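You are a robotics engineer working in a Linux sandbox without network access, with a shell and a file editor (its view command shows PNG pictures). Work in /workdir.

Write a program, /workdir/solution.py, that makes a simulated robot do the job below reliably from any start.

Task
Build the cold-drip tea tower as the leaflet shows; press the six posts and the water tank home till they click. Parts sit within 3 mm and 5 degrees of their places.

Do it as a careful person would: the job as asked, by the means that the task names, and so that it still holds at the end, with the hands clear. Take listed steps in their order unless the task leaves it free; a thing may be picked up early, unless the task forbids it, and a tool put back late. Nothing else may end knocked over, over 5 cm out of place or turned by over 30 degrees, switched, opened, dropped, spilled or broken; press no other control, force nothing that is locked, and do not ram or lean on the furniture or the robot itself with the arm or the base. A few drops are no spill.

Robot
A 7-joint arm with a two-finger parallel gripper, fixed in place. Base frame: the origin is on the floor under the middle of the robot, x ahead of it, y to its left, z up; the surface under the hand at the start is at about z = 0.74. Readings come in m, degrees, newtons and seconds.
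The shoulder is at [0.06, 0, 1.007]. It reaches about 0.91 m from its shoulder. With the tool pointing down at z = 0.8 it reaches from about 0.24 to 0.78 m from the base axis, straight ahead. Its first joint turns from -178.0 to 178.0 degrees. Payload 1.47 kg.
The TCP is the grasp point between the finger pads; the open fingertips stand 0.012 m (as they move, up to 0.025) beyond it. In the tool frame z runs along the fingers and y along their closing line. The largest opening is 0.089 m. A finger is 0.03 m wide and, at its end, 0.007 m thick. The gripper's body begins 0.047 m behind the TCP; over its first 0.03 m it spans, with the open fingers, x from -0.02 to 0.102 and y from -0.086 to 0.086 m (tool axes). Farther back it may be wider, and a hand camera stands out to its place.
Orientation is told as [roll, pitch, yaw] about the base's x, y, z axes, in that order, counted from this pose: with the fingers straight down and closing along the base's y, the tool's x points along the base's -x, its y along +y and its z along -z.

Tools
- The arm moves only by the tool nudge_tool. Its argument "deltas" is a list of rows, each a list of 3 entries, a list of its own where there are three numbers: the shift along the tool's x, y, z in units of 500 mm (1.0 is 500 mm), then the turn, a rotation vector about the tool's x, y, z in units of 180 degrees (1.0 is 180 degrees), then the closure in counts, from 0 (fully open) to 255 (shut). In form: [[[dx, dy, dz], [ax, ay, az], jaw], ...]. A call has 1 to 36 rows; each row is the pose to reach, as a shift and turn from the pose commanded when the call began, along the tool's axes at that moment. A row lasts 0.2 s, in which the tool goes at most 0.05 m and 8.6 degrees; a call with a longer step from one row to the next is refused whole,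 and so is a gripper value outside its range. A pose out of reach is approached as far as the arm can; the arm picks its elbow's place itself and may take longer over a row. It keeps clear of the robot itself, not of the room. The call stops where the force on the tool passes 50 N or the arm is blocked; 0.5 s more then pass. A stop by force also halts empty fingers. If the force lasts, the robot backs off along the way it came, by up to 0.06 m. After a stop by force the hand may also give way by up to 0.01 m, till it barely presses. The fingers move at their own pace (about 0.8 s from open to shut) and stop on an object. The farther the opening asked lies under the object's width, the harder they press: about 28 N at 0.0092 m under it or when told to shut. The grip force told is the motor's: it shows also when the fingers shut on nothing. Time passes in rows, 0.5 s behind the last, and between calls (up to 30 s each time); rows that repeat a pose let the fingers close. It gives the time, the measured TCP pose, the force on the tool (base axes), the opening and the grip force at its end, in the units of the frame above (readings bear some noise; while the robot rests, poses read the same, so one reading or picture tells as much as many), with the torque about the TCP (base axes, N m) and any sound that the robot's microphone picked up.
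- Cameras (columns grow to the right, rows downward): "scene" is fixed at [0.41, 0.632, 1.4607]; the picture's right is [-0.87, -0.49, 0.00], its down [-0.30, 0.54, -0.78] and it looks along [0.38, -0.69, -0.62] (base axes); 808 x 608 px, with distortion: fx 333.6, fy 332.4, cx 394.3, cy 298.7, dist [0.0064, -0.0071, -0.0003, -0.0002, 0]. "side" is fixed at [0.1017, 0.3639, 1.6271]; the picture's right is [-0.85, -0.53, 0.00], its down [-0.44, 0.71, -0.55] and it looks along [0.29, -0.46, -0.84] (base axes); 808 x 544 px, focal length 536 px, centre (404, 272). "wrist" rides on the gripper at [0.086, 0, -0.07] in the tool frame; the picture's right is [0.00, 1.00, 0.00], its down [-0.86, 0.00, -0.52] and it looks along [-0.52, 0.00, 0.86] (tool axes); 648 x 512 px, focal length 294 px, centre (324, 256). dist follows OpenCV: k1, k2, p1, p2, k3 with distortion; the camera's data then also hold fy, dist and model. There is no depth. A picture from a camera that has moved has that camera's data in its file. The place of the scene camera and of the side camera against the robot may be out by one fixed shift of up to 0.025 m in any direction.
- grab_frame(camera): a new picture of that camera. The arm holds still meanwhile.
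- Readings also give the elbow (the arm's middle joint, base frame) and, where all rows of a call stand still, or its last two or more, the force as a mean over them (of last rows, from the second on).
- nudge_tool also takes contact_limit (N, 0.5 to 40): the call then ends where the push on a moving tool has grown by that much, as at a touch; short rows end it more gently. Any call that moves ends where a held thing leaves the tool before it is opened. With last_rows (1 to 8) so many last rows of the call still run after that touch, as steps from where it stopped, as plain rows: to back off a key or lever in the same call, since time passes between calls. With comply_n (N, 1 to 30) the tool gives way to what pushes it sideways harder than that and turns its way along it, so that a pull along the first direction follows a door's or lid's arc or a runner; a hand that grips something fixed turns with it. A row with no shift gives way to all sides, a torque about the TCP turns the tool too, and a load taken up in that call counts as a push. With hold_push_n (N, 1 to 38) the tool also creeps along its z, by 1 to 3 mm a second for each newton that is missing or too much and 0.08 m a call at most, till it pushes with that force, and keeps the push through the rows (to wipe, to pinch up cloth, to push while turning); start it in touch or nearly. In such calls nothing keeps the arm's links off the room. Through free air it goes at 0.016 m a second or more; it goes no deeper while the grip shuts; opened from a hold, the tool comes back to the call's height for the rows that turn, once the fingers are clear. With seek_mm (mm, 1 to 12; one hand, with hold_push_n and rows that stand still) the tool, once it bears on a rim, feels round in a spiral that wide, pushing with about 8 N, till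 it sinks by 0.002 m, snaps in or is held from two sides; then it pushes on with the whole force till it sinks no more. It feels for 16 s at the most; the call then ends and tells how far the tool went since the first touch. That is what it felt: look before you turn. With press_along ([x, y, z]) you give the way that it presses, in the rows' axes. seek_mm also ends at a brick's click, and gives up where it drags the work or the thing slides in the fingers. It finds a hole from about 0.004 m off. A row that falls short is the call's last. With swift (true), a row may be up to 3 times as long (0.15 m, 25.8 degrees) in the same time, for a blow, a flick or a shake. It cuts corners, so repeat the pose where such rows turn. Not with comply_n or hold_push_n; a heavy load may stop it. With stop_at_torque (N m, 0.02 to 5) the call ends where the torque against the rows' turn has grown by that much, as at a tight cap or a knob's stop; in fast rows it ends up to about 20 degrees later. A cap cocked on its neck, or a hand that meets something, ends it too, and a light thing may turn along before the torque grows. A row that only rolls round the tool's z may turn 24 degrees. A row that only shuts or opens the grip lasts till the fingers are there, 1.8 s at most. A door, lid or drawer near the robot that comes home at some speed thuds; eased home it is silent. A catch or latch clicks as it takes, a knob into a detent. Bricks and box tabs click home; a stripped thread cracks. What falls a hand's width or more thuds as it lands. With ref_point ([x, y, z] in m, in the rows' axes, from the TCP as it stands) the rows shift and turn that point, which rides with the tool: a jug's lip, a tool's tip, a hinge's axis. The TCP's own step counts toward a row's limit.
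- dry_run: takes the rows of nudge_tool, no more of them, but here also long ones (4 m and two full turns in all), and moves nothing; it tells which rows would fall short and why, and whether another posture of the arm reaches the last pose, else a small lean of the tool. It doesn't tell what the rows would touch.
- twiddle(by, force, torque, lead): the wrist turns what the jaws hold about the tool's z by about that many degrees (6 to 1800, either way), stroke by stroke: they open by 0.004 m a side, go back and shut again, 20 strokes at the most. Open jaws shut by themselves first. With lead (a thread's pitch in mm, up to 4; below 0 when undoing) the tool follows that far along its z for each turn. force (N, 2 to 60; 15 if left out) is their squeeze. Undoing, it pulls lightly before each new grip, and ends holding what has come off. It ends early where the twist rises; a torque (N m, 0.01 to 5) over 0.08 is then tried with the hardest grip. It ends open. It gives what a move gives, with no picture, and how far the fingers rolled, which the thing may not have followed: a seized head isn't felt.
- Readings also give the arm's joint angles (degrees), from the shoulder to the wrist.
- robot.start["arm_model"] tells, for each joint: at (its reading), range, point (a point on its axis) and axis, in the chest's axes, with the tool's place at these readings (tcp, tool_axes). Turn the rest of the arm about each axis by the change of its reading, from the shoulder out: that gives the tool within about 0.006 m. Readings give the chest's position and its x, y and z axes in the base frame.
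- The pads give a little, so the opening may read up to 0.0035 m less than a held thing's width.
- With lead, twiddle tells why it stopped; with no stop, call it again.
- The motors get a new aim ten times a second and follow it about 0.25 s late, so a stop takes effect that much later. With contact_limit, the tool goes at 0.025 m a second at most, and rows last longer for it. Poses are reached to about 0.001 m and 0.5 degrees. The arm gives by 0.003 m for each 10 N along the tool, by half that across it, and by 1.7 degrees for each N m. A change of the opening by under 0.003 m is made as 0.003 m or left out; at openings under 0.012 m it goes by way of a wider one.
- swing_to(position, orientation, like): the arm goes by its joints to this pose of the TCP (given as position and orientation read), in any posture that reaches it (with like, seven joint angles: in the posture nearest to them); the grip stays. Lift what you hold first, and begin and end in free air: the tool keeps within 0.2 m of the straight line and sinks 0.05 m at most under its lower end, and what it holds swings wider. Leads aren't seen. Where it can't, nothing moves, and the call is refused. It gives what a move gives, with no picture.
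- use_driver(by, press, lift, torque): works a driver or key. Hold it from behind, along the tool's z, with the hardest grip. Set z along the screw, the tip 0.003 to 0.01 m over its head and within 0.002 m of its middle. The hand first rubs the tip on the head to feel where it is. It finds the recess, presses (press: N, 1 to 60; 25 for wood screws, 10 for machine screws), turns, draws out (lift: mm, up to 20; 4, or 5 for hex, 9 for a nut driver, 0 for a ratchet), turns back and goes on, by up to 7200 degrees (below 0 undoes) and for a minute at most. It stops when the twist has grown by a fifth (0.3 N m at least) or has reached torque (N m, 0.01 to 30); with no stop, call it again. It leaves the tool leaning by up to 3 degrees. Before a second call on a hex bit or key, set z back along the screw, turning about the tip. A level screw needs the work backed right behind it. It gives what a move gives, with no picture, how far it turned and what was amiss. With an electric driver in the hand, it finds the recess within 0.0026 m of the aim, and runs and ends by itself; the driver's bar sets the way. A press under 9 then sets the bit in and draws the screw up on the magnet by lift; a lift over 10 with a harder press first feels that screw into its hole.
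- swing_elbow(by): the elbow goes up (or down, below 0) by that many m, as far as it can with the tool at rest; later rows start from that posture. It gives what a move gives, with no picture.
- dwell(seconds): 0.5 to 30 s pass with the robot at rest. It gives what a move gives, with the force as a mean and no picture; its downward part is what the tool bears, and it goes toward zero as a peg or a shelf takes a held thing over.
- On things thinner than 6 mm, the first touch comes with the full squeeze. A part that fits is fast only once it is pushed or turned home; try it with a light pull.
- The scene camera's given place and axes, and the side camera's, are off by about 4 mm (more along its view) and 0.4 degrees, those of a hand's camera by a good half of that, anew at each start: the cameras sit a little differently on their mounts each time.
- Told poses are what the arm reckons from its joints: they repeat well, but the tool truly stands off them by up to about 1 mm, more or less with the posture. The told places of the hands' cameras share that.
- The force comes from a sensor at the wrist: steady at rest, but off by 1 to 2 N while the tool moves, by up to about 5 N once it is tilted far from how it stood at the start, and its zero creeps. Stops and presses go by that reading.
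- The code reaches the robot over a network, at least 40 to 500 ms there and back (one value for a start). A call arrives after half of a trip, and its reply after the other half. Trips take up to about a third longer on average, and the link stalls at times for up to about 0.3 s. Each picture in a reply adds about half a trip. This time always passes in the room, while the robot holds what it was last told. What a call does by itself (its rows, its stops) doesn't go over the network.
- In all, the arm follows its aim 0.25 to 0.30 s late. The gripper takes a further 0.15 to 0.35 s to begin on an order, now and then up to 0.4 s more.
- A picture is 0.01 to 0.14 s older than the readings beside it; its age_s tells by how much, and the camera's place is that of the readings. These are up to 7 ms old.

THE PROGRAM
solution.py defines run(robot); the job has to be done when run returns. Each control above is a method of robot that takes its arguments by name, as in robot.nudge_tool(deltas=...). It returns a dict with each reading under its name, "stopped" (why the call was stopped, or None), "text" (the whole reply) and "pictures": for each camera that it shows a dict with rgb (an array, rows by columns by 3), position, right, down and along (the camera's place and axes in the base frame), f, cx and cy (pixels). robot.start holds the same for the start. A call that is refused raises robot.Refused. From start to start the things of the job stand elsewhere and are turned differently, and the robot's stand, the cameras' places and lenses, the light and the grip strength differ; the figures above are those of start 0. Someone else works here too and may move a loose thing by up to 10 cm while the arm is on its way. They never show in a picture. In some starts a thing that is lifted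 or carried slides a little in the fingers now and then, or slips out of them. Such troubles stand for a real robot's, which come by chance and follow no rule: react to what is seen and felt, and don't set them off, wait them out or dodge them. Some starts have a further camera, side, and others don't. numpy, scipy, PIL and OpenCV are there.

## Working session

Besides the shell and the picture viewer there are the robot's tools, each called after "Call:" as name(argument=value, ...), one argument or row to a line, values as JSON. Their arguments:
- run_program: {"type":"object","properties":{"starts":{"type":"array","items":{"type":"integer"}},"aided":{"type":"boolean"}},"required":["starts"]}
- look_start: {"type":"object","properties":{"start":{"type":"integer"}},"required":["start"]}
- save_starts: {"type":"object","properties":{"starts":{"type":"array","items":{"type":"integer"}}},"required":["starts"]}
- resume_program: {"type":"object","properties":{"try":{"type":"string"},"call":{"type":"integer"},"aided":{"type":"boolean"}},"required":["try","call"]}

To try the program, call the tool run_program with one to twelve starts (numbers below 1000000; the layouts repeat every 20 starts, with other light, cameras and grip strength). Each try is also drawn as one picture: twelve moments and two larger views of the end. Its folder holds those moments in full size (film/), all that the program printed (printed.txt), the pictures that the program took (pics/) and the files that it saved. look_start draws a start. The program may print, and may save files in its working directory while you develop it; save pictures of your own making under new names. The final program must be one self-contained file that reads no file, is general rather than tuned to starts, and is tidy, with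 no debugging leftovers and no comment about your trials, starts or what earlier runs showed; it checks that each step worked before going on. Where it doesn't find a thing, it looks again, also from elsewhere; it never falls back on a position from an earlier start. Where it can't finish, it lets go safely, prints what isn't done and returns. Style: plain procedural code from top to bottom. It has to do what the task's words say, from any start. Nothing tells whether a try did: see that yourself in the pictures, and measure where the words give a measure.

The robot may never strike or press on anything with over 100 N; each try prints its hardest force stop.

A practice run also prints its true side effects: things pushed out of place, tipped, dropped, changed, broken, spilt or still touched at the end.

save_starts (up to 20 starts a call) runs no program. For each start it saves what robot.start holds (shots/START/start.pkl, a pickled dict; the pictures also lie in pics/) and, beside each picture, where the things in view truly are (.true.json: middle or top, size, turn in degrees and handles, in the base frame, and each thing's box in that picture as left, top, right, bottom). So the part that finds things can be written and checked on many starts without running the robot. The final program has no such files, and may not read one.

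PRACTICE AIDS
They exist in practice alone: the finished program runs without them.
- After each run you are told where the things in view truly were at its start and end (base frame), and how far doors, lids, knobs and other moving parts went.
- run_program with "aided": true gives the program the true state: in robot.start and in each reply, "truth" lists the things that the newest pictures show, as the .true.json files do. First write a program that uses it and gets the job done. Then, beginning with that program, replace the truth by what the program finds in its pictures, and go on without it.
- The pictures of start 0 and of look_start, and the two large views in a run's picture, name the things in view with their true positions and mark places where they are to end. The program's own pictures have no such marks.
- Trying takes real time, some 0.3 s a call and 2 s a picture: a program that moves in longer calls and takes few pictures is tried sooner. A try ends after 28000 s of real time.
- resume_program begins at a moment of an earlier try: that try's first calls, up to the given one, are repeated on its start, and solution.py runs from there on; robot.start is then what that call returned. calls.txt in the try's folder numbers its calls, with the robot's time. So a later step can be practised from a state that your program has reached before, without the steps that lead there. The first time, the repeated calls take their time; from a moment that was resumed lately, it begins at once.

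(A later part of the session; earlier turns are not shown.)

Call:
run_program(
  starts=[2013,2014,2015,2016,2020,2026],
)

```text
start 2013: the program ran to its end; ended at 1400 s after 939 calls; force stops 0; side effects: none; picture: runs/038_start2013/film.png
truly, at the start (base frame, m): tower foot middle [0.473, 0.449, 0.751], turned 141.0 degrees; small carafe middle [0.223, 0.395, 0.779], turned 20.0 degrees; large oak shelf middle [0.254, 0.591, 0.747], turned 28.0 degrees; amber brewing glass middle [0.743, 0.332, 0.775], turned 119.0 degrees; steel infuser middle [0.766, 0.065, 0.763], turned 145.0 degrees; drip dish middle [0.679, 0.134, 0.748], turned -80.0 degrees; small oak shelf middle [0.464, 0.141, 0.747], turned 138.0 degrees; drip nozzle middle [0.823, 0.368, 0.761], turned 136.0 degrees; tank lid middle [0.315, 0.268, 0.753], turned 178.0 degrees; thick post middle [0.093, 0.534, 0.808], turned -36.0 degrees; thick post middle [0.135, 0.504, 0.808], turned -36.0 degrees; thick post middle [0.177, 0.473, 0.808], turned -36.0 degrees; thin post middle [0.06, 0.489, 0.8], turned -36.0 degrees; thin post middle [0.102, 0.459, 0.8], turned -36.0 degrees; thin post middle [0.144, 0.428, 0.8], turned -36.0 degrees; water tank middle [0.616, 0.23, 0.769], turned -149.0 degrees
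truly, at the end (base frame, m): tower foot middle [0.473, 0.449, 0.751], turned 141.0 degrees; small carafe middle [0.473, 0.45, 0.794], turned 42.0 degrees; large oak shelf middle [0.467, 0.466, 0.868], turned 21.0 degrees; amber brewing glass middle [0.473, 0.451, 0.888], turned 24.0 degrees; steel infuser middle [0.473, 0.451, 0.911], turned -149.0 degrees; drip dish middle [0.472, 0.451, 0.936], turned -42.0 degrees; small oak shelf middle [0.465, 0.441, 0.965], turned 142.0 degrees; drip nozzle middle [0.475, 0.456, 0.972], turned 143.0 degrees; tank lid middle [0.473, 0.451, 1.058], turned -101.0 degrees; thick post middle [0.448, 0.513, 0.812], turned -66.0 degrees; thick post middle [0.54, 0.439, 0.812], turned -121.0 degrees; thick post middle [0.43, 0.396, 0.812], turned -136.0 degrees; thin post middle [0.518, 0.443, 0.917], turned 45.0 degrees; thin post middle [0.444, 0.414, 0.917], turned -119.0 degrees; thin post middle [0.456, 0.493, 0.917], turned 135.0 degrees; water tank middle [0.472, 0.451, 1.016], turned 141.0 degrees
Trying again: the fingers did not close on the large shelf.
Trying again: the amber glass slipped out of the fingers.
The tower is built.

start 2014: the program ran to its end; ended at 1819 s after 1073 calls; force stops 0; side effects: none; picture: runs/038_start2014/film.png
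truly, at the start (base frame, m): tower foot middle [0.484, 0.273, 0.751], turned -36.0 degrees; small carafe middle [0.308, 0.196, 0.779], turned 124.0 degrees; large oak shelf middle [0.386, 0.573, 0.747], turned -64.0 degrees; amber brewing glass middle [0.65, 0.106, 0.775], turned -21.0 degrees; steel infuser middle [0.73, 0.035, 0.763], turned -45.0 degrees; drip dish middle [0.566, -0.05, 0.748], turned -46.0 degrees; small oak shelf middle [0.74, -0.124, 0.747], turned -169.0 degrees; drip nozzle middle [0.658, 0.342, 0.761], turned 44.0 degrees; tank lid middle [0.469, 0.058, 0.753], turned 28.0 degrees; thick post middle [0.175, 0.414, 0.808], turned -25.0 degrees; thick post middle [0.222, 0.392, 0.808], turned -25.0 degrees; thick post middle [0.27, 0.37, 0.808], turned -25.0 degrees; thin post middle [0.152, 0.363, 0.8], turned -25.0 degrees; thin post middle [0.199, 0.341, 0.8], turned -25.0 degrees; thin post middle [0.246, 0.319, 0.8], turned -25.0 degrees; water tank middle [0.566, -0.048, 0.783], turned 150.0 degrees
truly, at the end (base frame, m): tower foot middle [0.484, 0.273, 0.751], turned -36.0 degrees; small carafe middle [0.485, 0.273, 0.794], turned 87.0 degrees; large oak shelf middle [0.495, 0.288, 0.868], turned -36.0 degrees; amber brewing glass middle [0.485, 0.274, 0.888], turned -13.0 degrees; steel infuser middle [0.486, 0.274, 0.911], turned -37.0 degrees; drip dish middle [0.485, 0.275, 0.936], turned -19.0 degrees; small oak shelf middle [0.49, 0.263, 0.965], turned -156.0 degrees; drip nozzle middle [0.491, 0.273, 0.972], turned 85.0 degrees; tank lid middle [0.485, 0.273, 1.058], turned 35.0 degrees; thick post middle [0.417, 0.281, 0.812], turned -30.0 degrees; thick post middle [0.512, 0.211, 0.812], turned -120.0 degrees;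 thick post middle [0.525, 0.328, 0.812], turned -75.0 degrees; thin post middle [0.439, 0.279, 0.917], turned 3.0 degrees; thin post middle [0.503, 0.232, 0.917], turned -167.0 degrees; thin post middle [0.512, 0.311, 0.917], turned 43.0 degrees; water tank middle [0.485, 0.273, 1.016], turned 132.0 degrees
Trying again: the thin post slipped out of the fingers.
Trying again: the fingers did not close on the nozzle.
Trying again: the lid slipped out of the fingers.
The tower is built.

start 2015: the program ran to its end; ended at 1316 s after 879 calls; force stops 0; side effects: none; picture: runs/038_start2015/film.png
truly, at the start (base frame, m): tower foot middle [0.226, 0.36, 0.751], turned 147.0 degrees; small carafe middle [-0.093, 0.618, 0.779], turned 107.0 degrees; large oak shelf middle [0.279, 0.62, 0.747], turned 146.0 degrees; amber brewing glass middle [0.601, 0.085, 0.775], turned -141.0 degrees; steel infuser middle [0.689, 0.401, 0.763], turned -87.0 degrees; drip dish middle [0.541, -0.008, 0.748], turned -40.0 degrees; small oak shelf middle [0.486, 0.223, 0.747], turned 34.0 degrees; drip nozzle middle [0.463, 0.087, 0.761], turned -44.0 degrees; tank lid middle [0.323, 0.212, 0.753], turned -165.0 degrees; thick post middle [0.047, 0.599, 0.808], turned -44.0 degrees; thick post middle [0.084, 0.563, 0.808], turned -44.0 degrees; thick post middle [0.121, 0.526, 0.808], turned -44.0 degrees; thin post middle [0.008, 0.559, 0.8], turned -44.0 degrees; thin post middle [0.045, 0.523, 0.8], turned -44.0 degrees; thin post middle [0.082, 0.486, 0.8], turned -44.0 degrees; water tank middle [0.407, 0.313, 0.769], turned 144.0 degrees
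truly, at the end (base frame, m): tower foot middle [0.226, 0.36, 0.751], turned 147.0 degrees; small carafe middle [0.226, 0.361, 0.794], turned 119.0 degrees; large oak shelf middle [0.216, 0.345, 0.868], turned 147.0 degrees; amber brewing glass middle [0.226, 0.361, 0.888], turned -99.0 degrees; steel infuser middle [0.226, 0.361, 0.911], turned 30.0 degrees; drip dish middle [0.226, 0.361, 0.936], turned 2.0 degrees; small oak shelf middle [0.22, 0.371, 0.965], turned 27.0 degrees; drip nozzle middle [0.228, 0.355, 0.972], turned 27.0 degrees; tank lid middle [0.225, 0.361, 1.058], turned -168.0 degrees; thick post middle [0.294, 0.357, 0.812], turned -63.0 degrees; thick post middle [0.189, 0.303, 0.812], turned -122.0 degrees; thick post middle [0.195, 0.421, 0.812], turned -77.0 degrees; thin post middle [0.272, 0.357, 0.917], turned -92.0 degrees; thin post middle [0.2, 0.322, 0.917], turned 72.0 degrees; thin post middle [0.205, 0.401, 0.917], turned -48.0 degrees; water tank middle [0.225, 0.36, 1.016], turned -77.0 degrees
The tower is built.

start 2016: the program ran to its end; ended at 1418 s after 929 calls; force stops 0; side effects: none; picture: runs/038_start2016/film.png
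truly, at the start (base frame, m): tower foot middle [0.526, -0.093, 0.751], turned -83.0 degrees; small carafe middle [0.294, -0.25, 0.779], turned 175.0 degrees; large oak shelf middle [0.535, 0.154, 0.747], turned -168.0 degrees; amber brewing glass middle [0.45, -0.446, 0.775], turned 175.0 degrees; steel infuser middle [0.748, -0.41, 0.763], turned -66.0 degrees; drip dish middle [0.32, -0.324, 0.748], turned 88.0 degrees; small oak shelf middle [0.443, -0.343, 0.747], turned 169.0 degrees; drip nozzle middle [0.467, -0.244, 0.761], turned -59.0 degrees; tank lid middle [0.359, -0.536, 0.753], turned -40.0 degrees; thick post middle [0.401, 0.279, 0.808], turned -101.0 degrees; thick post middle [0.391, 0.228, 0.808], turned -101.0 degrees; thick post middle [0.381, 0.177, 0.808], turned -101.0 degrees; thin post middle [0.346, 0.29, 0.8], turned -101.0 degrees; thin post middle [0.336, 0.239, 0.8], turned -101.0 degrees; thin post middle [0.326, 0.188, 0.8], turned -101.0 degrees; water tank middle [0.322, -0.378, 0.769], turned -170.0 degrees
truly, at the end (base frame, m): tower foot middle [0.526, -0.093, 0.751], turned -83.0 degrees; small carafe middle [0.526, -0.094, 0.794], turned -163.0 degrees; large oak shelf middle [0.519, -0.11, 0.868], turned 157.0 degrees; amber brewing glass middle [0.526, -0.093, 0.888], turned -163.0 degrees; steel infuser middle [0.526, -0.094, 0.911], turned -105.0 degrees; drip dish middle [0.526, -0.094, 0.936], turned 110.0 degrees; small oak shelf middle [0.522, -0.105, 0.965], turned 157.0 degrees; drip nozzle middle [0.53, -0.1, 0.972], turned 34.0 degrees; tank lid middle [0.526, -0.095, 1.058], turned -2.0 degrees; thick post middle [0.593, -0.085, 0.812], turned -123.0 degrees; thick post middle [0.485, -0.039, 0.812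], turned 132.0 degrees; thick post middle [0.499, -0.156, 0.812], turned 161.0 degrees; thin post middle [0.498, -0.057, 0.917], turned -48.0 degrees; thin post middle [0.508, -0.136, 0.917], turned 101.0 degrees; thin post middle [0.572, -0.088, 0.917], turned -168.0 degrees; water tank middle [0.527, -0.096, 1.016], turned 132.0 degrees
The tower is built.

start 2020: the program ran to its end; ended at 1435 s after 863 calls; force stops 0; side effects: none; picture: runs/038_start2020/film.png
truly, at the start (base frame, m): tower foot middle [0.421, -0.123, 0.751], turned 174.0 degrees; small carafe middle [0.271, -0.059, 0.779], turned 133.0 degrees; large oak shelf middle [0.541, 0.153, 0.747], turned 16.0 degrees; amber brewing glass middle [0.599, -0.298, 0.775], turned -60.0 degrees; steel infuser middle [0.354, -0.485, 0.763], turned 58.0 degrees; drip dish middle [0.442, -0.498, 0.748], turned 6.0 degrees; small oak shelf middle [0.397, -0.311, 0.747], turned 137.0 degrees; drip nozzle middle [0.233, -0.514, 0.761], turned 136.0 degrees; tank lid middle [0.272, -0.224, 0.753], turned 180.0 degrees; thick post middle [0.333, 0.198, 0.808], turned -82.0 degrees; thick post middle [0.34, 0.146, 0.808], turned -82.0 degrees; thick post middle [0.347, 0.095, 0.808], turned -82.0 degrees; thin post middle [0.277, 0.19, 0.8], turned -82.0 degrees; thin post middle [0.284, 0.138, 0.8], turned -82.0 degrees; thin post middle [0.292, 0.087, 0.8], turned -82.0 degrees; water tank middle [0.267, -0.371, 0.769], turned -26.0 degrees
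truly, at the end (base frame, m): tower foot middle [0.422, -0.123, 0.751], turned 174.0 degrees; small carafe middle [0.422, -0.123, 0.794], turned 82.0 degrees; large oak shelf middle [0.438, -0.115, 0.868], turned -66.0 degrees; amber brewing glass middle [0.422, -0.122, 0.888], turned -20.0 degrees; steel infuser middle [0.422, -0.122, 0.911], turned 97.0 degrees; drip dish middle [0.422, -0.123, 0.936], turned 30.0 degrees; small oak shelf middle [0.421, -0.134, 0.965], turned 174.0 degrees; drip nozzle middle [0.422, -0.117, 0.972], turned 174.0 degrees; tank lid middle [0.421, -0.122, 1.058], turned -171.0 degrees; thick post middle [0.484, -0.095, 0.812], turned -147.0 degrees; thick post middle [0.414, -0.191, 0.812], turned -178.0 degrees; thick post middle [0.367, -0.083, 0.812], turned 153.0 degrees; thin post middle [0.384, -0.095, 0.917], turned -13.0 degrees; thin post middle [0.417, -0.168, 0.917], turned 153.0 degrees; thin post middle [0.464, -0.104, 0.917], turned -118.0 degrees; water tank middle [0.422, -0.123, 1.016], turned -89.0 degrees
The tower is built.

start 2026: the program ran to its end; ended at 1444 s after 957 calls; force stops 0; side effects: none; picture: runs/038_start2026/film.png
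truly, at the start (base frame, m): tower foot middle [0.417, 0.422, 0.751], turned -53.0 degrees; small carafe middle [0.234, 0.328, 0.779], turned -58.0 degrees; large oak shelf middle [0.321, 0.663, 0.747], turned -127.0 degrees; amber brewing glass middle [0.423, 0.219, 0.775], turned 102.0 degrees; steel infuser middle [0.875, 0.228, 0.763], turned 44.0 degrees; drip dish middle [0.537, 0.086, 0.748], turned 105.0 degrees; small oak shelf middle [0.678, 0.07, 0.747], turned 135.0 degrees; drip nozzle middle [0.774, 0.348, 0.761], turned 39.0 degrees; tank lid middle [0.56, 0.252, 0.753], turned -123.0 degrees; thick post middle [0.119, 0.556, 0.808], turned -32.0 degrees; thick post middle [0.163, 0.529, 0.808], turned -32.0 degrees; thick post middle [0.207, 0.502, 0.808], turned -32.0 degrees; thin post middle [0.089, 0.509, 0.8], turned -32.0 degrees; thin post middle [0.134, 0.481, 0.8], turned -32.0 degrees; thin post middle [0.178, 0.454, 0.8], turned -32.0 degrees; water tank middle [0.629, 0.166, 0.769], turned 110.0 degrees
truly, at the end (base frame, m): tower foot middle [0.417, 0.423, 0.751], turned -53.0 degrees; small carafe middle [0.418, 0.422, 0.794], turned -80.0 degrees; large oak shelf middle [0.432, 0.433, 0.868], turned -52.0 degrees; amber brewing glass middle [0.417, 0.422, 0.888], turned 112.0 degrees; steel infuser middle [0.417, 0.422, 0.911], turned 144.0 degrees; drip dish middle [0.417, 0.421, 0.936], turned 137.0 degrees; small oak shelf middle [0.42, 0.41, 0.965], turned -172.0 degrees; drip nozzle middle [0.423, 0.419, 0.972], turned 69.0 degrees; tank lid middle [0.419, 0.421, 1.058], turned -70.0 degrees; thick post middle [0.355, 0.449, 0.812], turned -39.0 degrees; thick post middle [0.426, 0.355, 0.812], turned 5.0 degrees;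 thick post middle [0.471, 0.464, 0.812], turned -39.0 degrees; thin post middle [0.424, 0.377, 0.917], turned 156.0 degrees; thin post middle [0.375, 0.44, 0.917], turned -24.0 degrees; thin post middle [0.454, 0.45, 0.917], turned -130.0 degrees; water tank middle [0.418, 0.421, 1.016], turned -67.0 degrees
The tower is built.
```

```bash
cd /workdir; sed -n 1,330p solution.py
```

```text
"""Builds the cold-drip tea tower.

Lengths are in mm, angles in degrees, and poses are 4x4 matrices in the base frame.
"""
import warnings
from contextlib import suppress
from itertools import product
from types import SimpleNamespace

import cv2
import numpy as np
from scipy import ndimage
from scipy.spatial import cKDTree
from scipy.spatial.transform import Rotation

warnings.filterwarnings("ignore", "Gimbal lock")  # any of the equal sets of angles will do

S = SimpleNamespace()  # what is known about the robot and the bench; run() fills it in


class Trouble(Exception):
    """A step did not work as intended."""


# ---------------------------------------------------------------- poses

UP = np.array([0.0, 0.0, 1.0])
HAND_DOWN = np.diag([-1.0, 1.0, -1.0, 1.0])


def pose(at=(0, 0, 0), turn=(0, 0, 0)):
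    """Pose(s) from a place and a rotation vector."""
    at, turn = np.broadcast_arrays(np.array(at, float), np.array(turn, float))
    T = np.zeros(at.shape[:-1] + (4, 4))
    T[..., :3, :3] = Rotation.from_rotvec(np.radians(turn).reshape(-1, 3)).as_matrix().reshape(at.shape + (3,))
    T[..., :3, 3] = at
    T[..., 3, 3] = 1
    return T


def spin(angle):
    return pose(turn=np.multiply.outer(angle, UP))


def pitch(angle):
    return pose(turn=np.multiply.outer(angle, (0, 1, 0)))


def inv(T):
    return np.linalg.inv(T)


def apply(T, points):
    return points @ np.swapaxes(T[..., :3, :3], -1, -2) + T[..., None, :3, 3]


def turn_of(T):
    """Rotation vector(s) of pose(s)."""
    vectors = Rotation.from_matrix(T[..., :3, :3].reshape(-1, 3, 3)).as_rotvec()
    return np.degrees(vectors).reshape(T.shape[:-2] + (3,))


def dot(a, b):
    return np.einsum("...i,...i", a, b)


def norm(vectors):
    return np.sqrt(dot(vectors, vectors))


def unit(vectors):
    return vectors / (norm(vectors)[..., None] + 1e-9)


def angle_between(a, b):
    return np.degrees(np.arccos(np.clip(dot(unit(a), unit(b)), -1, 1)))


def heading(angle):
    """Level unit vector(s)."""
    angle = np.radians(angle)
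    return np.stack([np.cos(angle), np.sin(angle), 0 * angle], -1)


def bearing(vectors):
    return np.degrees(np.arctan2(vectors[..., 1], vectors[..., 0]))


# ---------------------------------------------------------------- the arm

WRIST_CAMERA = pose((86, 0, -70.3)) @ pitch(-31.13) @ spin(90)
FULL_OPENING = 89.0


def learn_arm(start):
    model = start["arm_model"]
    S.zero = np.array(model["at"])
    S.limits = np.array(model["range"]) + (4, -4)
    S.limits[3, 0] = 32  # keeps the elbow bent
    chest = 1000 * np.array(start["chest position"])
    S.pivots = 1000 * np.array(model["point"]) + chest
    S.axes = unit(np.array(model["axis"]))
    S.twists = np.zeros((7, 4, 4))
    S.twists[:, :3, :3] = np.cross(np.eye(3), S.axes[:, None])
    S.twists[:, :3, 3] = np.cross(S.pivots, S.axes)
    S.tool_at_zero = pose(1000 * np.array(model["tcp"]) + chest)
    S.tool_at_zero[:3, :3] = Rotation.from_matrix(np.array(model["tool_axes"]).T).as_matrix()
    S.shoulder = S.pivots[1]


def forward(q):
    """Tool pose, joint places and joint axes for joint angles of any leading shape."""
    angles = np.radians(q - S.zero)[..., None, None]
    turns = np.eye(4) + np.sin(angles) * S.twists + (1 - np.cos(angles)) * (S.twists @ S.twists)
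    for j in range(1, 7):
        turns[..., j, :, :] = turns[..., j - 1, :, :] @ turns[..., j, :, :]
    pivots = (turns[..., :3, :3] @ S.pivots[..., None])[..., 0] + turns[..., :3, 3]
    axes = (turns[..., :3, :3] @ S.axes[..., None])[..., 0]
    return turns[..., 6, :, :] @ S.tool_at_zero, pivots, axes


def solve_from(targets, q):
    """Joint angles near q for each target, and whether they reach it."""
    q = np.array(np.broadcast_to(q, (len(targets), 7)), float)
    ease = np.array([1, 1, 0.3, 1, 1, 1, 1])
    missing = np.arange(len(q))
    for _ in range(40):
        tool, pivots, axes = forward(q[missing])
        turn = np.radians(turn_of(targets[missing] @ inv(tool)))
        error = np.hstack([targets[missing, :3, 3] - tool[:, :3, 3], 300 * turn])
        J = np.concatenate([np.cross(axes, tool[:, None, :3, 3] - pivots), 300 * axes], 2) * ease[:, None]
        step = ease * (J @ np.linalg.solve(np.swapaxes(J, 1, 2) @ J + 100 * np.eye(6), error[..., None]))[..., 0]
        step /= np.maximum(1, np.abs(step).max(1, keepdims=True) / 0.4)
        q[missing] = np.clip(q[missing] + np.degrees(step), *S.limits.T)
        missing = missing[norm(error) > 0.5]
        if not len(missing):
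            break
    return q, ~np.isin(np.arange(len(q)), missing)


def strain(q):
    """How awkward a posture is: twisted, stretched out, folded up, or with a straight wrist."""
    twist = (q[..., 2] / 90) ** 2 + (q[..., 4] / 120) ** 2 + (q[..., 6] / 150) ** 6
    elbow = (np.maximum(0, np.abs(q[..., 3] - 100) - 50) / 20) ** 2
    return twist + elbow + (np.maximum(0, 20 - np.abs(q[..., 5])) / 10) ** 2


def solve(targets):
    """The easiest posture for each target, and its strain (infinite where there is none)."""
    count = len(targets)
    seeds = np.tile([0.0, 10, 0, 100, 0, 60, 0], (3, count, 1))
    seeds[2, :, 5] = -30
    seeds[..., 0] = bearing(targets[:, :3, 3] - 200 * targets[:, :3, 2] - S.shoulder)
    for k, seed in enumerate(seeds):
        roll = bearing((inv(forward(seed)[0]) @ targets)[:, :3, 0])
        seed[:, 6] = np.clip(roll - 360 * np.sign(roll) * (k == 1), -160, 160)
    q, reached = solve_from(np.tile(targets, (3, 1, 1)), seeds.reshape(-1, 7))
    cost = np.where(reached, strain(q), np.inf).reshape(3, count)
    return q.reshape(3, count, 7)[cost.argmin(0), np.arange(count)], cost.min(0)


# ---------------------------------------------------------------- the parts' shapes

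# Turned parts: corners (radius, height) from the bottom up and back to the axis,
# and one letter per stretch between them for what it is made of.
SKINS = dict(o="oak", w="walnut", b="brass", a="amber", s="steel", u="blue", k="cork", h="white", d="dark", g="glass")
OUTLINES = {
    "foot": ([(0, 0), (86, 0), (86, 22), (27.4, 22), (27.4, 15), (0, 15)], "ooooo"),
    "carafe": ([(0, 0), (26.5, 0), (26.5, 45), (19.7, 61.5), (19.8, 72), (21, 78), (0, 78)], "gggkg-"),
    "thick post": ([(0, 0), (5.2, 0), (6, 3), (6, 10.2), (10.1, 10.2), (10.35, 13), (10.35, 105), (10.1, 108.2),
                    (3.4, 108.3), (3.4, 118.3), (1.8, 122), (0, 122)], "ooowwwwwbbb"),
    "thin post": ([(0, 0), (3.7, 0), (4.5, 3), (4.5, 10.2), (7.1, 10.2), (7.35, 13), (7.35, 89), (7.1, 92.2),
                   (3.4, 92.3), (3.4, 102.3), (1.8, 106), (0, 106)], "ooowwwwwbbb"),
    "amber glass": ([(0, 0), (12, 0), (13.8, 5), (13.8, 22.4), (25.2, 22.4), (25.8, 70), (23.2, 70), (23.2, 26.4),
                     (11.6, 26), (0, 26)], "-aaaaaaa-"),
    "infuser": ([(0, 0), (22.5, 0), (22.5, 35), (27, 35), (27, 47), (24.5, 47), (24.3, 38), (20.4, 38), (20.4, 3),
                 (0, 3)], "sssssssss"),
    "dish": ([(0, 0), (2.5, 0), (23.7, 0), (23.7, 7.5), (26.9, 7.5), (26.8, 16.8), (2.5, 8), (0, 8)], "duuuuud"),
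    "nozzle": ([(0, 0), (3, 0), (7, 9), (7, 21), (14.9, 21), (14.9, 42), (8.35, 42), (8.35, 28), (0, 28)], "bbbbbbbb"),
    "tank": ([(0, 0), (7.9, 0), (7.9, 12.5), (29, 21.8), (29.2, 63.8), (29.2, 70), (26.2, 70), (26.2, 23.2),
              (0, 14)], "ggggh---"),
    "lid": ([(0, 0), (25.3, 0), (25.3, 7.5), (29.4, 7.5), (29.4, 11.3), (7.3, 13), (8.8, 24.5), (7.5, 27), (0, 27)],
            "wwwwwbbb"),
    "knob": ([(0, 20.4), (4.5, 20.4), (4.5, 26.2), (0, 26.2)], "ddd"),
}
KNOB_POSE = pose((0, 0, 28)) @ pitch(90)  # on the nozzle
# Shelves: radius of the hub, and distance to the middle of an arm's round end.
SHELVES = {"large shelf": (33, 70), "small shelf": (26, 47)}
SHELF_HEIGHT, ARM_RADIUS = 15.0, 14.0
# Holes: distance from the axis, radius and the heights at which they show.
HOLES = {
    "foot": [(68, 6.35, [22])],
    "large shelf": [(0, 14.85, [0, 15]), (46, 4.8, [15]), (68, 4.2, [0, 15])],
    "small shelf": [(0, 7.85, [0, 15]), (46, 4.25, [0, 15])],
}
CLEAR = ("carafe", "tank")
KEYED = (*HOLES, "nozzle")  # the parts that are not alike all round
TWO_ENDED = ("thick post", "thin post", "amber glass", "infuser")  # when these lie, their ends are easily mixed up
FIELD_STEP, FIELD_MARGIN = 0.25, 25


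def revolve(rows, count):
    """Copies of samples (each a few vectors) spread round the z axis."""
    rows = np.array(rows, float)
    turns = spin(np.arange(count) * 360 / count)[:, None, :3, :3]
    return (rows @ np.swapaxes(turns, -1, -2)).reshape(-1, *rows.shape[1:])


def lathe(corners, skins):
    """Samples and distance function of a turned piece.

    An edge sample is a point, the edge's direction and the normals of the two faces that meet there;
    only where the surface is smooth, and shows as an outline, are these two nearly equal.
    A face sample is a point, its normal, and comes with a skin.
    """
    corners = np.insert(np.array(corners, float), 1, 0, axis=1)
    ways = unit(np.diff(corners, axis=0))
    normals = np.cross((0, 1, 0), ways)
    edges, faces, face_skins = [], [], []
    for k, skin in enumerate(skins):
        start, end = corners[k:k + 2]
        if k and (skin != skins[k - 1] or ways[k] @ ways[k - 1] < 0.9):
            count = 48 if skins[k - 1:k + 1].count("d") == 1 else int(np.clip(1.6 * start[0], 12, 72))
            edges.append(revolve([[start, (0, 1, 0), normals[k - 1], normals[k] / 2]], count))
        count = int(np.ceil(norm(end - start) / 4))
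        for point in start + (end - start) * (np.arange(count)[:, None] + 0.5) / count:
            if skin != "-":
                faces.append(revolve([[point, normals[k]]], int(np.ceil(1.5 * point[0])) + 2))
                face_skins += [skin] * len(faces[-1])
                if abs(ways[k, 2]) > 0.3:
                    sides = apply(spin(np.array([2.5, -2.5])), normals[k:k + 1])[:, 0]
                    edges.append(revolve([[point, ways[k], *sides]], 72))
    low = -corners[:, 0].max() - FIELD_MARGIN, -FIELD_MARGIN
    size = np.array([-2 * low[0], corners[:, 2].max() + 2 * FIELD_MARGIN]) / FIELD_STEP
    section = np.vstack([corners[:, ::2], corners[::-1, ::2] * (-1, 1)])
    solid = np.zeros(size[::-1].astype(int), np.uint8)
    cv2.fillPoly(solid, [np.int32(np.round((section - low) / FIELD_STEP))], 1)
    field = cv2.distanceTransform(1 - solid, cv2.DIST_L2, 0) - cv2.distanceTransform(solid, cv2.DIST_L2, 0)

    def distance(points):
        cells = (np.stack([norm(points[..., :2]), points[..., 2]], -1) - low) / FIELD_STEP
        inner = np.clip(cells, 0, size - 2)
        return FIELD_STEP * (pick_pixels(field, inner) + norm(cells - inner))

    return np.vstack(edges), np.vstack(faces), face_skins, distance


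def shelf(hub, reach):
    """Samples and distance function of a three-armed shelf."""
    def flat_distance(points):
        radius = np.hypot(points[..., 0], points[..., 1])
        arm = radius[..., None] * heading((bearing(points) + 60) % 120 - 60)
        return np.minimum(radius - hub, np.hypot(np.maximum(arm[..., 0] - reach, 0), arm[..., 1]) - ARM_RADIUS)

    def distance(points):
        both = np.stack([flat_distance(points), np.abs(points[..., 2] - SHELF_HEIGHT / 2) - SHELF_HEIGHT / 2], -1)
        return norm(np.maximum(both, 0)) + np.minimum(both.max(-1), 0)

    rim = [(hub * way, way) for way in heading(np.arange(4.0, 120, 8))]
    rim += [((reach, 0, 0) + ARM_RADIUS * way, way) for way in heading(np.arange(-90.0, 91, 18))]
    rim += [((x, side * ARM_RADIUS, 0), (0, side, 0)) for x in range(reach - 4, 0, -4) for side in (1, -1)]
    rim = revolve(rim, 3)
    points, out = rim[flat_distance(rim[:, 0]) > -0.01].transpose(1, 0, 2)
    grid = np.mgrid[-90:90:4, -90:90:4, :1].reshape(3, -1).T
    grid = grid[flat_distance(grid) < -1]
    edges, faces = [], []
    for height, way in ((0, -UP), (SHELF_HEIGHT, UP)):
        edges.append(np.stack([points + height * UP, np.cross(UP, out), out, way + 0 * out], 1))
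        faces.append(np.stack([grid + height * UP, way + 0 * grid], 1))
        faces.append(np.stack([points + height * UP - 2 * way, out], 1))
    faces = np.vstack(faces)
    return np.vstack(edges), faces, ["o"] * len(faces), distance


def make_shape(kind):
    edges, faces, skins, distance = shelf(*SHELVES[kind]) if kind in SHELVES else lathe(*OUTLINES[kind])
    skins = np.array(skins)
    for offset, radius, heights in HOLES.get(kind, []):
        for height in heights:
            ring = revolve([[(radius, 0, height), (0, 1, 0), UP if height else -UP, (-1, 0, 0)]], 24)
            ring[:, 0, 0] += offset
            edges = np.vstack([edges, revolve(ring, 3 if offset else 1)])
        for way in heading(np.array([0.0, 120, 240])):
            skins[norm((faces[:, 0] - offset * way)[:, :2]) < radius] = "d" if offset else "g"
    if kind == "nozzle":
        knob_edges, knob_faces, knob_skins, knob_distance = lathe(*OUTLINES["knob"])
        body_distance = distance
        edges = np.vstack([edges, carry(KNOB_POSE, knob_edges)])
        faces = np.vstack([faces, carry(KNOB_POSE, knob_faces)])
        skins = np.append(skins, knob_skins)

        def distance(points):
            return np.minimum(body_distance(points), knob_distance(apply(inv(KNOB_POSE), points)))

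    middle = UP * faces[:, 0, 2].mean()
    chance = np.random.default_rng(0)
    order = chance.permutation(len(faces))
    return SimpleNamespace(edges=chance.permutation(edges), faces=faces[order], distance=distance, middle=middle,
                           skins=np.array([list(SKINS).index(s) for s in skins[order]]),
                           radius=norm(edges[:, 0] - middle).max())


def carry(T, samples):
    """Samples (a point and some directions each) moved by a pose."""
    moved = samples @ T[:3, :3].T
    moved[:, 0] += T[:3, 3]
    return moved


SHAPES = {kind: make_shape(kind) for kind in (*OUTLINES, *SHELVES)}


def make_part(kind, T):
    """A part. Once it is built in, place is its pose in the foot's frame, and step the one that put it there."""
    return SimpleNamespace(kind=kind, shape=SHAPES[kind], pose=T, place=None, step=None, score=0.0)


def middle_of(part):
    return apply(part.pose, part.shape.middle[None])[0]


def surface_of(part, count=None):
    return apply(part.pose, part.shape.faces[:count, 0])


def distance_to(parts, points, limit=5.0):
    """Distance from points to the nearest of the parts, up to a limit."""
    nearest = np.full(points.shape[:-1], limit)
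    for part in parts:
        near = norm(points - middle_of(part)) < part.shape.radius + limit
```

```bash
cd /workdir; sed -n 1400,1809p solution.py
```

```text
    and lifting by so much; the posture; and the opening to come in with."""
    shape = tools.shape[:-2]
    tools, widths = tools.reshape(-1, 4, 4), np.broadcast_to(widths, shape).ravel()
    costs, postures, openings = np.full(len(tools), np.inf), np.zeros((len(tools), 7)), np.zeros(len(tools))
    usable = np.flatnonzero(tools[:, 2, 2] < 0.1)
    if len(usable):
        usable = usable[hand_cost(tools[usable], widths[usable], []) < BLOCKED]
    if len(usable):
        q, cost = solve(tools[usable])
        usable, q, cost = usable[cost < np.inf], q[cost < np.inf], cost[cost < np.inf]
    if len(usable):
        tools, widths = tools[usable], widths[usable]
        for away in (tools @ pose(-BACK * UP), pose(lift * UP) @ tools):
            other, reached = solve_from(away, q)
            cost += np.where(reached, np.abs(other - q).max(1) / 40 + strain(other) / 4, np.inf)
        ways = [extra + np.max([hand_cost(tools @ pose(-back * UP), widths + gap, parts) for back in (0, 20, BACK)], 0)
                for gap, extra in zip(GAPS, GAP_COSTS)]
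        lifted = np.max([hand_cost(pose(height * UP) @ tools, widths, parts) for height in (0, lift / 2, lift)], 0)
        costs[usable] = cost + arm_cost(q, parts) + np.maximum(np.min(ways, 0), lifted)
        postures[usable], openings[usable] = q, widths + np.take(GAPS, np.argmin(ways, 0))
    return costs.reshape(shape), postures.reshape(*shape, 7), openings.reshape(shape)


def goals_of(step):
    """The poses that a step's part may have in the tower."""
    return S.parts[0].pose @ step.place @ (THREE_WAYS if step.kind in KEYED else ALL_ROUND)


def resting_places(part):
    """For some clear patches of the bench: the poses in which a part may be put aside there, each with a like one."""
    spots = S.spots[::3, ::3]
    room = np.minimum(S.room[::3, ::3], distance_to(others_than(part), spots + 15 * UP, 150.0)) - part.shape.radius
    costs = np.abs(norm((spots - S.shoulder)[..., :2]) - 480) / 3 + norm(spots - middle_of(part)) / 20
    costs -= np.minimum(room, 60)
    costs[room < 15] = np.inf
    turns = np.vstack([ALL_ROUND[::2] @ pitch(tilt) @ spin(turn) @ pose(-part.shape.middle)
                       for tilt, turn in LEANS[part.kind]])
    turns[:, 2, 3] -= apply(turns, part.shape.edges[:, 0])[..., 2].min(1)
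    for _ in range(3):
        if costs.min() < np.inf:
            spot = spots.reshape(-1, 3)[costs.argmin()]
            costs[norm(spots - spot) < 100] = np.inf
            yield (pose(spot) @ turns)[:, None] @ same_poses(part.kind)[::12]


def plan(part, step, parts, aside=False):
    """The best way to take a part, past the given ones: straight to its place, or else aside for a new grasp."""
    grasps, widths, grasp_costs = grasps_of(part.kind)
    starts = part.pose @ same_poses(part.kind)
    taking, postures, openings = access(starts[:, None] @ grasps, widths, parts, 40)
    first = taking.min(0) + grasp_costs / 3 + S.failures * S.chance.random(len(grasps))
    last = access(goals_of(step)[:, None] @ grasps, widths, parts, step.depth + 30)[0].min(0) + grasp_costs
    last[widths < 15] = np.inf  # a pin or a tenon only serves to fetch a part out of a corner
    options = [(BLOCKED * aside + first + last, None)]
    if options[0][0].min() > first.min() + 12 and first.min() < BLOCKED:
        useful = np.minimum(first, last) < BLOCKED
        for rests in resting_places(part):
            resting = np.full((len(rests), len(grasps)), np.inf)
            resting[:, useful] = access(rests[:, :, None] @ grasps[useful], widths[useful], parts, 40)[0].min(1)
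            tilts = np.round(tilt_of(rests[:, :1]))
            afterwards = np.where(tilts % 90, 12 + last.min(), (resting + last).min(1, keepdims=True))
            totals = 6 + first + resting + afterwards + tilts / 45
            best = totals.min(1).argmin()
            options.append((totals[best], rests[best]))
    totals, rest = min(options, key=lambda option: option[0].min())
    grasp = totals.argmin()
    start = taking[:, grasp].argmin()
    return SimpleNamespace(cost=totals[grasp], start=starts[start], grasp=grasps[grasp], width=widths[grasp], rest=rest,
                           posture=postures[start, grasp], opening=openings[start, grasp])


# ---------------------------------------------------------------- building

def make_step(kind, place, depth, base, span, clicks=False):
    return SimpleNamespace(kind=kind, place=place, depth=depth, base=base, span=span, clicks=clicks)


# The leaflet's steps: the part, its place in the foot's frame, how deep it goes in, what takes it,
# the opening with which the fingertips can press on its top, and whether it clicks.
STEPS = [
    make_step("carafe", pose(15 * UP), 7, "foot", 33),
    *(make_step("thick post", turn @ pose((68, 0, 11.8)), 10.2, "foot", 0, True) for turn in THREE_WAYS),
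    make_step("large shelf", pose(120.6 * UP), 13.2, "thick post", 38),
    make_step("amber glass", pose(113.4 * UP), 22.2, "large shelf", 42),
    make_step("infuser", pose(148 * UP), 35.4, "amber glass", 44),
    make_step("dish", pose(187.7 * UP), 7.3, "infuser", 45),
    *(make_step("thin post", turn @ pose((46, 0, 125)), 10.6, "large shelf", 0, True) for turn in THREE_WAYS),
    make_step("small shelf", pose(217.8 * UP), 13.2, "thin post", 24),
    make_step("nozzle", pose(211.6 * UP) @ spin(60), 21.2, "small shelf", 17),
    make_step("tank", pose(241.4 * UP), 12.2, "nozzle", 48, True),
    make_step("lid", pose(304.3 * UP), 7.1, "tank", 0),
]
# Where a post's hole is felt for: how far off, and at what angle to the fingers' closing line.
HOPS = [(1.6, way) for way in (90, 270, 150, 330, 30, 210)] + [(3.2, 90), (3.2, 270)]


def near_posture(tool, q):
    return solve_from(tool[None], q)[0][0]


def take(part, way, views):
    """Grips a part as planned, if it is still where the views showed it, and lifts it."""
    others, part.pose = others_than(part), way.start
    set_jaw(way.opening)
    travel(near_posture(part.pose @ way.grasp @ pose(-BACK * UP), way.posture))
    view, frame = snap(), pose(middle_of(part))
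    usual = refine([part], views, frame, np.full(6, 0.01), (1,), others)
    if refine([part], [view], frame, (0.7, 0.7, 0.2, 0.01, 0.01, 0.01), (3, 2, 1.4, 1), others) < 0.55 * usual:
        raise Trouble(f"the {part.kind} is no longer where it was")
    target = part.pose @ way.grasp
    if not approach(target, -target[:3, 2], (20, 6, 0)):
        settle(target)
    short = (inv(S.tool) @ target)[2, 3]
    if short > 3.5:
        rims = [(x, side * (S.opening / 2 + 8), fingertip(S.opening)) for x in range(-15, 16, 3) for side in (1, -1)]
        S.bumps.append(cKDTree(apply(S.tool, np.array(rims))))
        let_go(way.opening)
        raise Trouble(f"the hand met something on its way to the {part.kind}")
    set_jaw(way.width - 14)
    if not way.width - 5 < S.opening < way.width + 2.5:
        let_go(way.opening)
        raise Trouble(f"the fingers did not close on the {part.kind}")
    S.held, S.width, S.grip, S.origin = part, way.width, pose(short * UP) @ inv(way.grasp), part.pose
    S.jarred, S.misses = False, []
    move(pose(15 * UP) @ S.tool, step=4)
    move(pose(25 * UP) @ S.tool, step=10)


def bring(goals, depth):
    """Brings the held part above the handiest of the goals; gives that goal, the opening to let go with, and a view."""
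    others = others_than(S.held)
    for _ in range(3):
        tools, grip = goals @ inv(S.grip), S.grip
        costs, postures, openings = access(tools, S.width, others, depth + 30)
        costs += 5 * sight_cost(pose((depth + 5) * UP) @ tools, goals[0, :3, 3] + (depth + 1) * UP, others)
        best = (costs + np.abs(postures - S.q).max(1) / 200).argmin()
        if costs[best] > BLOCKED:
            raise Trouble(f"the hand cannot put the {S.held.kind} down there")
        travel(near_posture(pose((depth + 30) * UP) @ tools[best], postures[best]))
        view = snap()
        check_grip(view)
        change = inv(grip) @ S.grip
        if norm(change[:3, 3]) < 10 and norm(turn_of(change)) < 6:
            break
    return goals[best], openings[best], view


def set_down(target, depth, inside=0 * UP):
    """Lowers the hand till the held part bears, feeling for the hole if that is too soon; tells whether it went in.

    A post hops from spot to spot for that: rubbed round, it would drag the tower along.
    Half way in, the part is shifted by the given amount.
    """
    def height():
        return S.tool[2, 3] - target[2, 3]

    hops = [length * heading(bearing(target[:3, 1]) + way) for length, way in HOPS if "post" in S.held.kind]
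    for shift in (0 * UP, *hops):
        settle(pose(shift + (depth + 5) * UP) @ target)
        if not approach(pose(shift) @ target, UP, (depth + 1, depth - 2, depth / 2 - 1), 5):
            approach(pose(shift + inside) @ target, UP, (depth / 2 - 2, -2, -7), 5)
        if height() > 3.5:
            push(10)
        if height() > max(3.5, depth - 3.5) and not hops:
            push(10, seek_mm=5)
        if height() < max(4.5, 0.45 * depth):
            return True
        S.jarred = True
        push(1)  # lifted straight out of a push, the part would turn in the fingers
        move(pose((depth + 5 - height()) * UP) @ S.tool, step=4)
    return False


def put_aside(goals):
    """Sets the held part down on the bench, or back into the rack."""
    goal, opening, _ = bring(goals, 15)
    approach(goal @ inv(S.grip), UP, (22,), 4)
    settle(pose(20 * UP) @ goal @ inv(S.grip))
    if "post" not in S.held.kind or tilt_of(goal) > 10:
        approach(goal @ inv(S.grip), UP, (8, 2, -4, -10), 4)
    elif not set_down(goal @ inv(S.grip), 14):
        raise Trouble("the post does not go back into the rack")
    let_go(opening)


def lower_into(step, place):
    """Lines the held part up with its place and lowers it; tells whether it has entered."""
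    def target():
        return S.parts[0].pose @ place @ inv(S.grip)

    for _ in range(3):
        approach(target(), UP, (step.depth + 7,))
        settle(pose((step.depth + 6) * UP) @ target())
        view = snap()
        if not check_grip(view) and S.failures < 2:
            move(pose(30 * UP) @ S.tool, step=8)
            raise Trouble(f"it is not clear how the {step.kind} sits in the fingers")
        if not check_tower(view, step, S.held):
            break
        if set_down(target(), step.depth, 0 * UP if step.clicks else towards_axis(view, S.held)):
            return True
    move(pose(30 * UP) @ S.tool, step=8)
    return False


def press(force):
    """Presses straight down, up to a force or till there is a click, and eases off again."""
    for share in (0.65, 1):
        if not S.clicked:
            push(share * force)
    push(2)


def press_top(part, step):
    """Presses a part home with the fingertips; tells whether they found it."""
    top = part.pose[:3, 3] + (part.shape.edges[:, 0, 2].max() + fingertip(step.span)) * UP
    tools = pose(top) @ (ALL_ROUND[:, None] @ pitch(np.array([0.0, 10]))).reshape(-1, 4, 4) @ HAND_DOWN
    costs, postures, _ = access(tools, step.span, others_than(part), 15)
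    best = (costs + (180 - tilt_of(tools)) / 3).argmin()
    if costs[best] > BLOCKED:
        raise Trouble(f"the fingertips cannot get at the {part.kind}")
    set_jaw(step.span)
    travel(near_posture(pose(25 * UP) @ tools[best], postures[best]))
    settle(pose(20 * UP) @ tools[best])
    touched = approach(tools[best], UP, (6, -8), 4)
    if touched:
        press(36 if step.clicks else 10)
    move(pose(20 * UP) @ S.tool, step=8)
    return touched


def check_seat(part, step, goal, views):
    """Fits a part that has been let go of at its goal; tells whether it is lined up with it, and whether it is down."""
    raised_by = [pose(height * UP) for height in np.arange(0, step.depth + 2, 3)]
    cocked = [pose(4 * UP + tilt / 3 * way, tilt * np.cross(way, UP))
              for way in heading(np.arange(0.0, 360, 45)) for tilt in (8, 18)]
    fits = []
    for start in raised_by + cocked:
        part.pose, tilted = goal @ start, tilt_of(start) > 1
        play = np.append(np.multiply((0.5, 0.5, 1.5, 0.5, 0.5), 1 + 4 * tilted), 2 if part.kind in KEYED else 0.01)
        fit = refine([part], views, part.pose, play, screens=tower())
        fits.append((fit - 0.05 * bool(fits) - 0.05 * tilted, part.pose))
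    fit, part.pose = max(fits, key=lambda fit: fit[0])
    if part.kind == "nozzle":
        turn_to_knob(part, views)
    off = inv(goal) @ part.pose
    lined_up = fit > (0.35 if part.kind in CLEAR else 0.42) and norm(off[:2, 3]) < 2.5
    lined_up = lined_up and tilt_of(off) < 4 and abs(turn_of(off)[2]) < 2.5
    return lined_up, lined_up and -5 < off[2, 3] < 2


def finish(part, step, views):
    """Checks a part that has been let go of at its place, and presses it home if need be; tells whether it is home."""
    goals = goals_of(step)
    place = inv(S.parts[0].pose) @ goals[norm(turn_of(inv(goals) @ part.pose)).argmin()]
    pressed = False
    for look in range(3):
        if look or not views:
            views = look_over(part, tower())
        for view in views:
            check_tower(view, step, part)
        lined_up, down = check_seat(part, step, S.parts[0].pose @ place, views)
        if not S.clicked and lined_up and not pressed and (step.clicks or look and not down):
            pressed = press_top(part, step)
        if S.clicked or down and (pressed or not step.clicks):
            part.place, part.step, part.pose = place, step, S.parts[0].pose @ place
            if not lined_up:
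                move(pose(40 * UP) @ S.tool, step=10)
                find_tower()
            return True
        if look and not lined_up:
            break
    return False


def build_in(step):
    """Puts the held part into the tower, presses it home if need be, and checks it."""
    part = S.held
    for _ in range(3):
        goal, opening, view = bring(goals_of(step), step.depth)
        place = inv(S.parts[0].pose) @ goal
        if check_tower(view, step, part) and lower_into(step, place):
            break
        find_tower()
    else:
        raise Trouble(f"the {part.kind} does not go in")
    if step.clicks:
        press(20 if "post" in part.kind else 30)  # any more, and it would slide in the fingers
    let_go(opening)
    if not finish(part, step, [] if part.kind == "nozzle" else [snap()]):  # one view does not tell the knob's turn
        raise Trouble(f"the {part.kind} does not sit in its place")


def part_for(step):
    """The part to go on with: first one that got lost or lies on the foot, last one that was missed or lies askew.
    Where none turns up, it may have fallen into its place."""
    loose = [part for part in others_than(*tower()) if part.kind == step.kind]
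    if not loose:
        if S.failures < 2:
            raise Trouble(f"the {step.kind} is not to be found")
        loose = [make_part(step.kind, goals_of(step)[0])]
        S.parts += loose
    return min(loose, key=lambda part: (is_good(part), not over_foot(middle_of(part)), misses_of(part),
                                        tilt_of(part.pose) > 10))


def locate(part):
    """Finds how a loose part lies now, and gives close views of it; forgets it if they do not show it."""
    for _ in range(2):
        views = inspect(part)
        if is_good(part):
            return views
    S.parts = others_than(part)
    raise Trouble(f"the {part.kind} is not in sight")


def in_the_way(part, step):
    """The loose part that lies on this one or leaves the hand no room, if any."""
    loose = others_than(part, *tower())
    for other in loose:
        if distance_to([other], surface_of(part) + np.array([6, 12, 20])[:, None, None] * UP).min() < -1:
            return other
    points = np.vstack([surface_of(part), surface_of(S.parts[0])])
    near = [other for other in loose if distance_to([other], points, 50.0).min() < 40]
    if near and plan(part, step, others_than(part)).cost > BLOCKED:
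        return next((other for other in near if plan(part, step, others_than(part, other)).cost < BLOCKED), None)
    return None


def work_on(step):
    """Takes a step's part to its place, or makes the move that is needed first."""
    part = part_for(step)
    off = (part.pose - goals_of(step)[0])[:3, 3]
    if norm(off[:2]) < 15 and off[2] > -15 and finish(part, step, []):
        return
    if not is_good(part):
        locate(part)
        return
    obstacle = in_the_way(part, step)
    if obstacle:
        part, step = obstacle, next(later for later in STEPS if later.kind == obstacle.kind)
    views = locate(part)
    S.misses.append(middle_of(part))
    way = plan(part, step, others_than(part), aside=bool(obstacle))
    if way.cost > BLOCKED:
        raise Trouble(f"there is no way to take the {part.kind}")
    take(part, way, views)
    if way.rest is None:
        build_in(step)
    else:
        put_aside(way.rest)


def free_hand():
    """What the hand holds goes back to where it was taken from, or else onto a clear patch of the bench."""
    if S.held:
        patches = [rests.reshape(-1, 4, 4) for rests in resting_places(S.held)]
        for goals in (S.origin @ same_poses(S.held.kind), *patches):
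            try:
                if S.held:
                    put_aside(goals)
            except S.mishaps as trouble:
                print(f"Setting down did not work: {trouble}.")
    if S.held:
        with suppress(*S.mishaps):
            approach(S.tool, -UP, np.linspace(0, surface_of(S.held)[:, 2].min() - S.table + 10, 8)[1:], 4)
            let_go(S.width + 10)


def steps_left():
    return [step for step in STEPS if not any(part.step is step for part in S.parts)]


def do_step(step):
    """Works on a step while it is the next one; where it keeps going wrong, the whole bench is looked over anew."""
    S.clicked, S.failures, S.bumps, S.misses = False, 0, [], []
    for _ in range(20):
        try:
            if S.in_doubt:
                take_stock()
            work_on(step)
        except S.mishaps as trouble:
            print(f"Trying again: {trouble}.")
            S.failures += 1
            free_hand()
            S.in_doubt = S.failures % 3 == 0 or len(S.parts) <= len(STEPS)
        if not any(first is step for first in steps_left()[:1]):
            return
        if S.failures == 8:
            break
    raise Trouble(f"the {step.kind} could not be put in")


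def run(robot):
    S.robot, S.held, S.parts, S.clutter, S.clicked = robot, None, [], None, False
    S.in_doubt, S.chance = True, np.random.default_rng(0)
    S.mount_error, S.table = np.eye(4), 740.0
    S.mishaps = Trouble, robot.Refused, ValueError  # the last where the pictures show too little to reckon with
    learn_arm(robot.start)
    note(robot.start)
    try:
        for _ in range(len(STEPS) + 6):
            do_step(steps_left()[0])
            if not steps_left():
                move(pose(40 * UP) @ S.tool)
                break
    except S.mishaps as trouble:
        print(f"Stopping: {trouble}.")
    missing = ", ".join(step.kind for step in steps_left())
    print(f"Not built in: {missing}." if missing else "The tower is built.")
```

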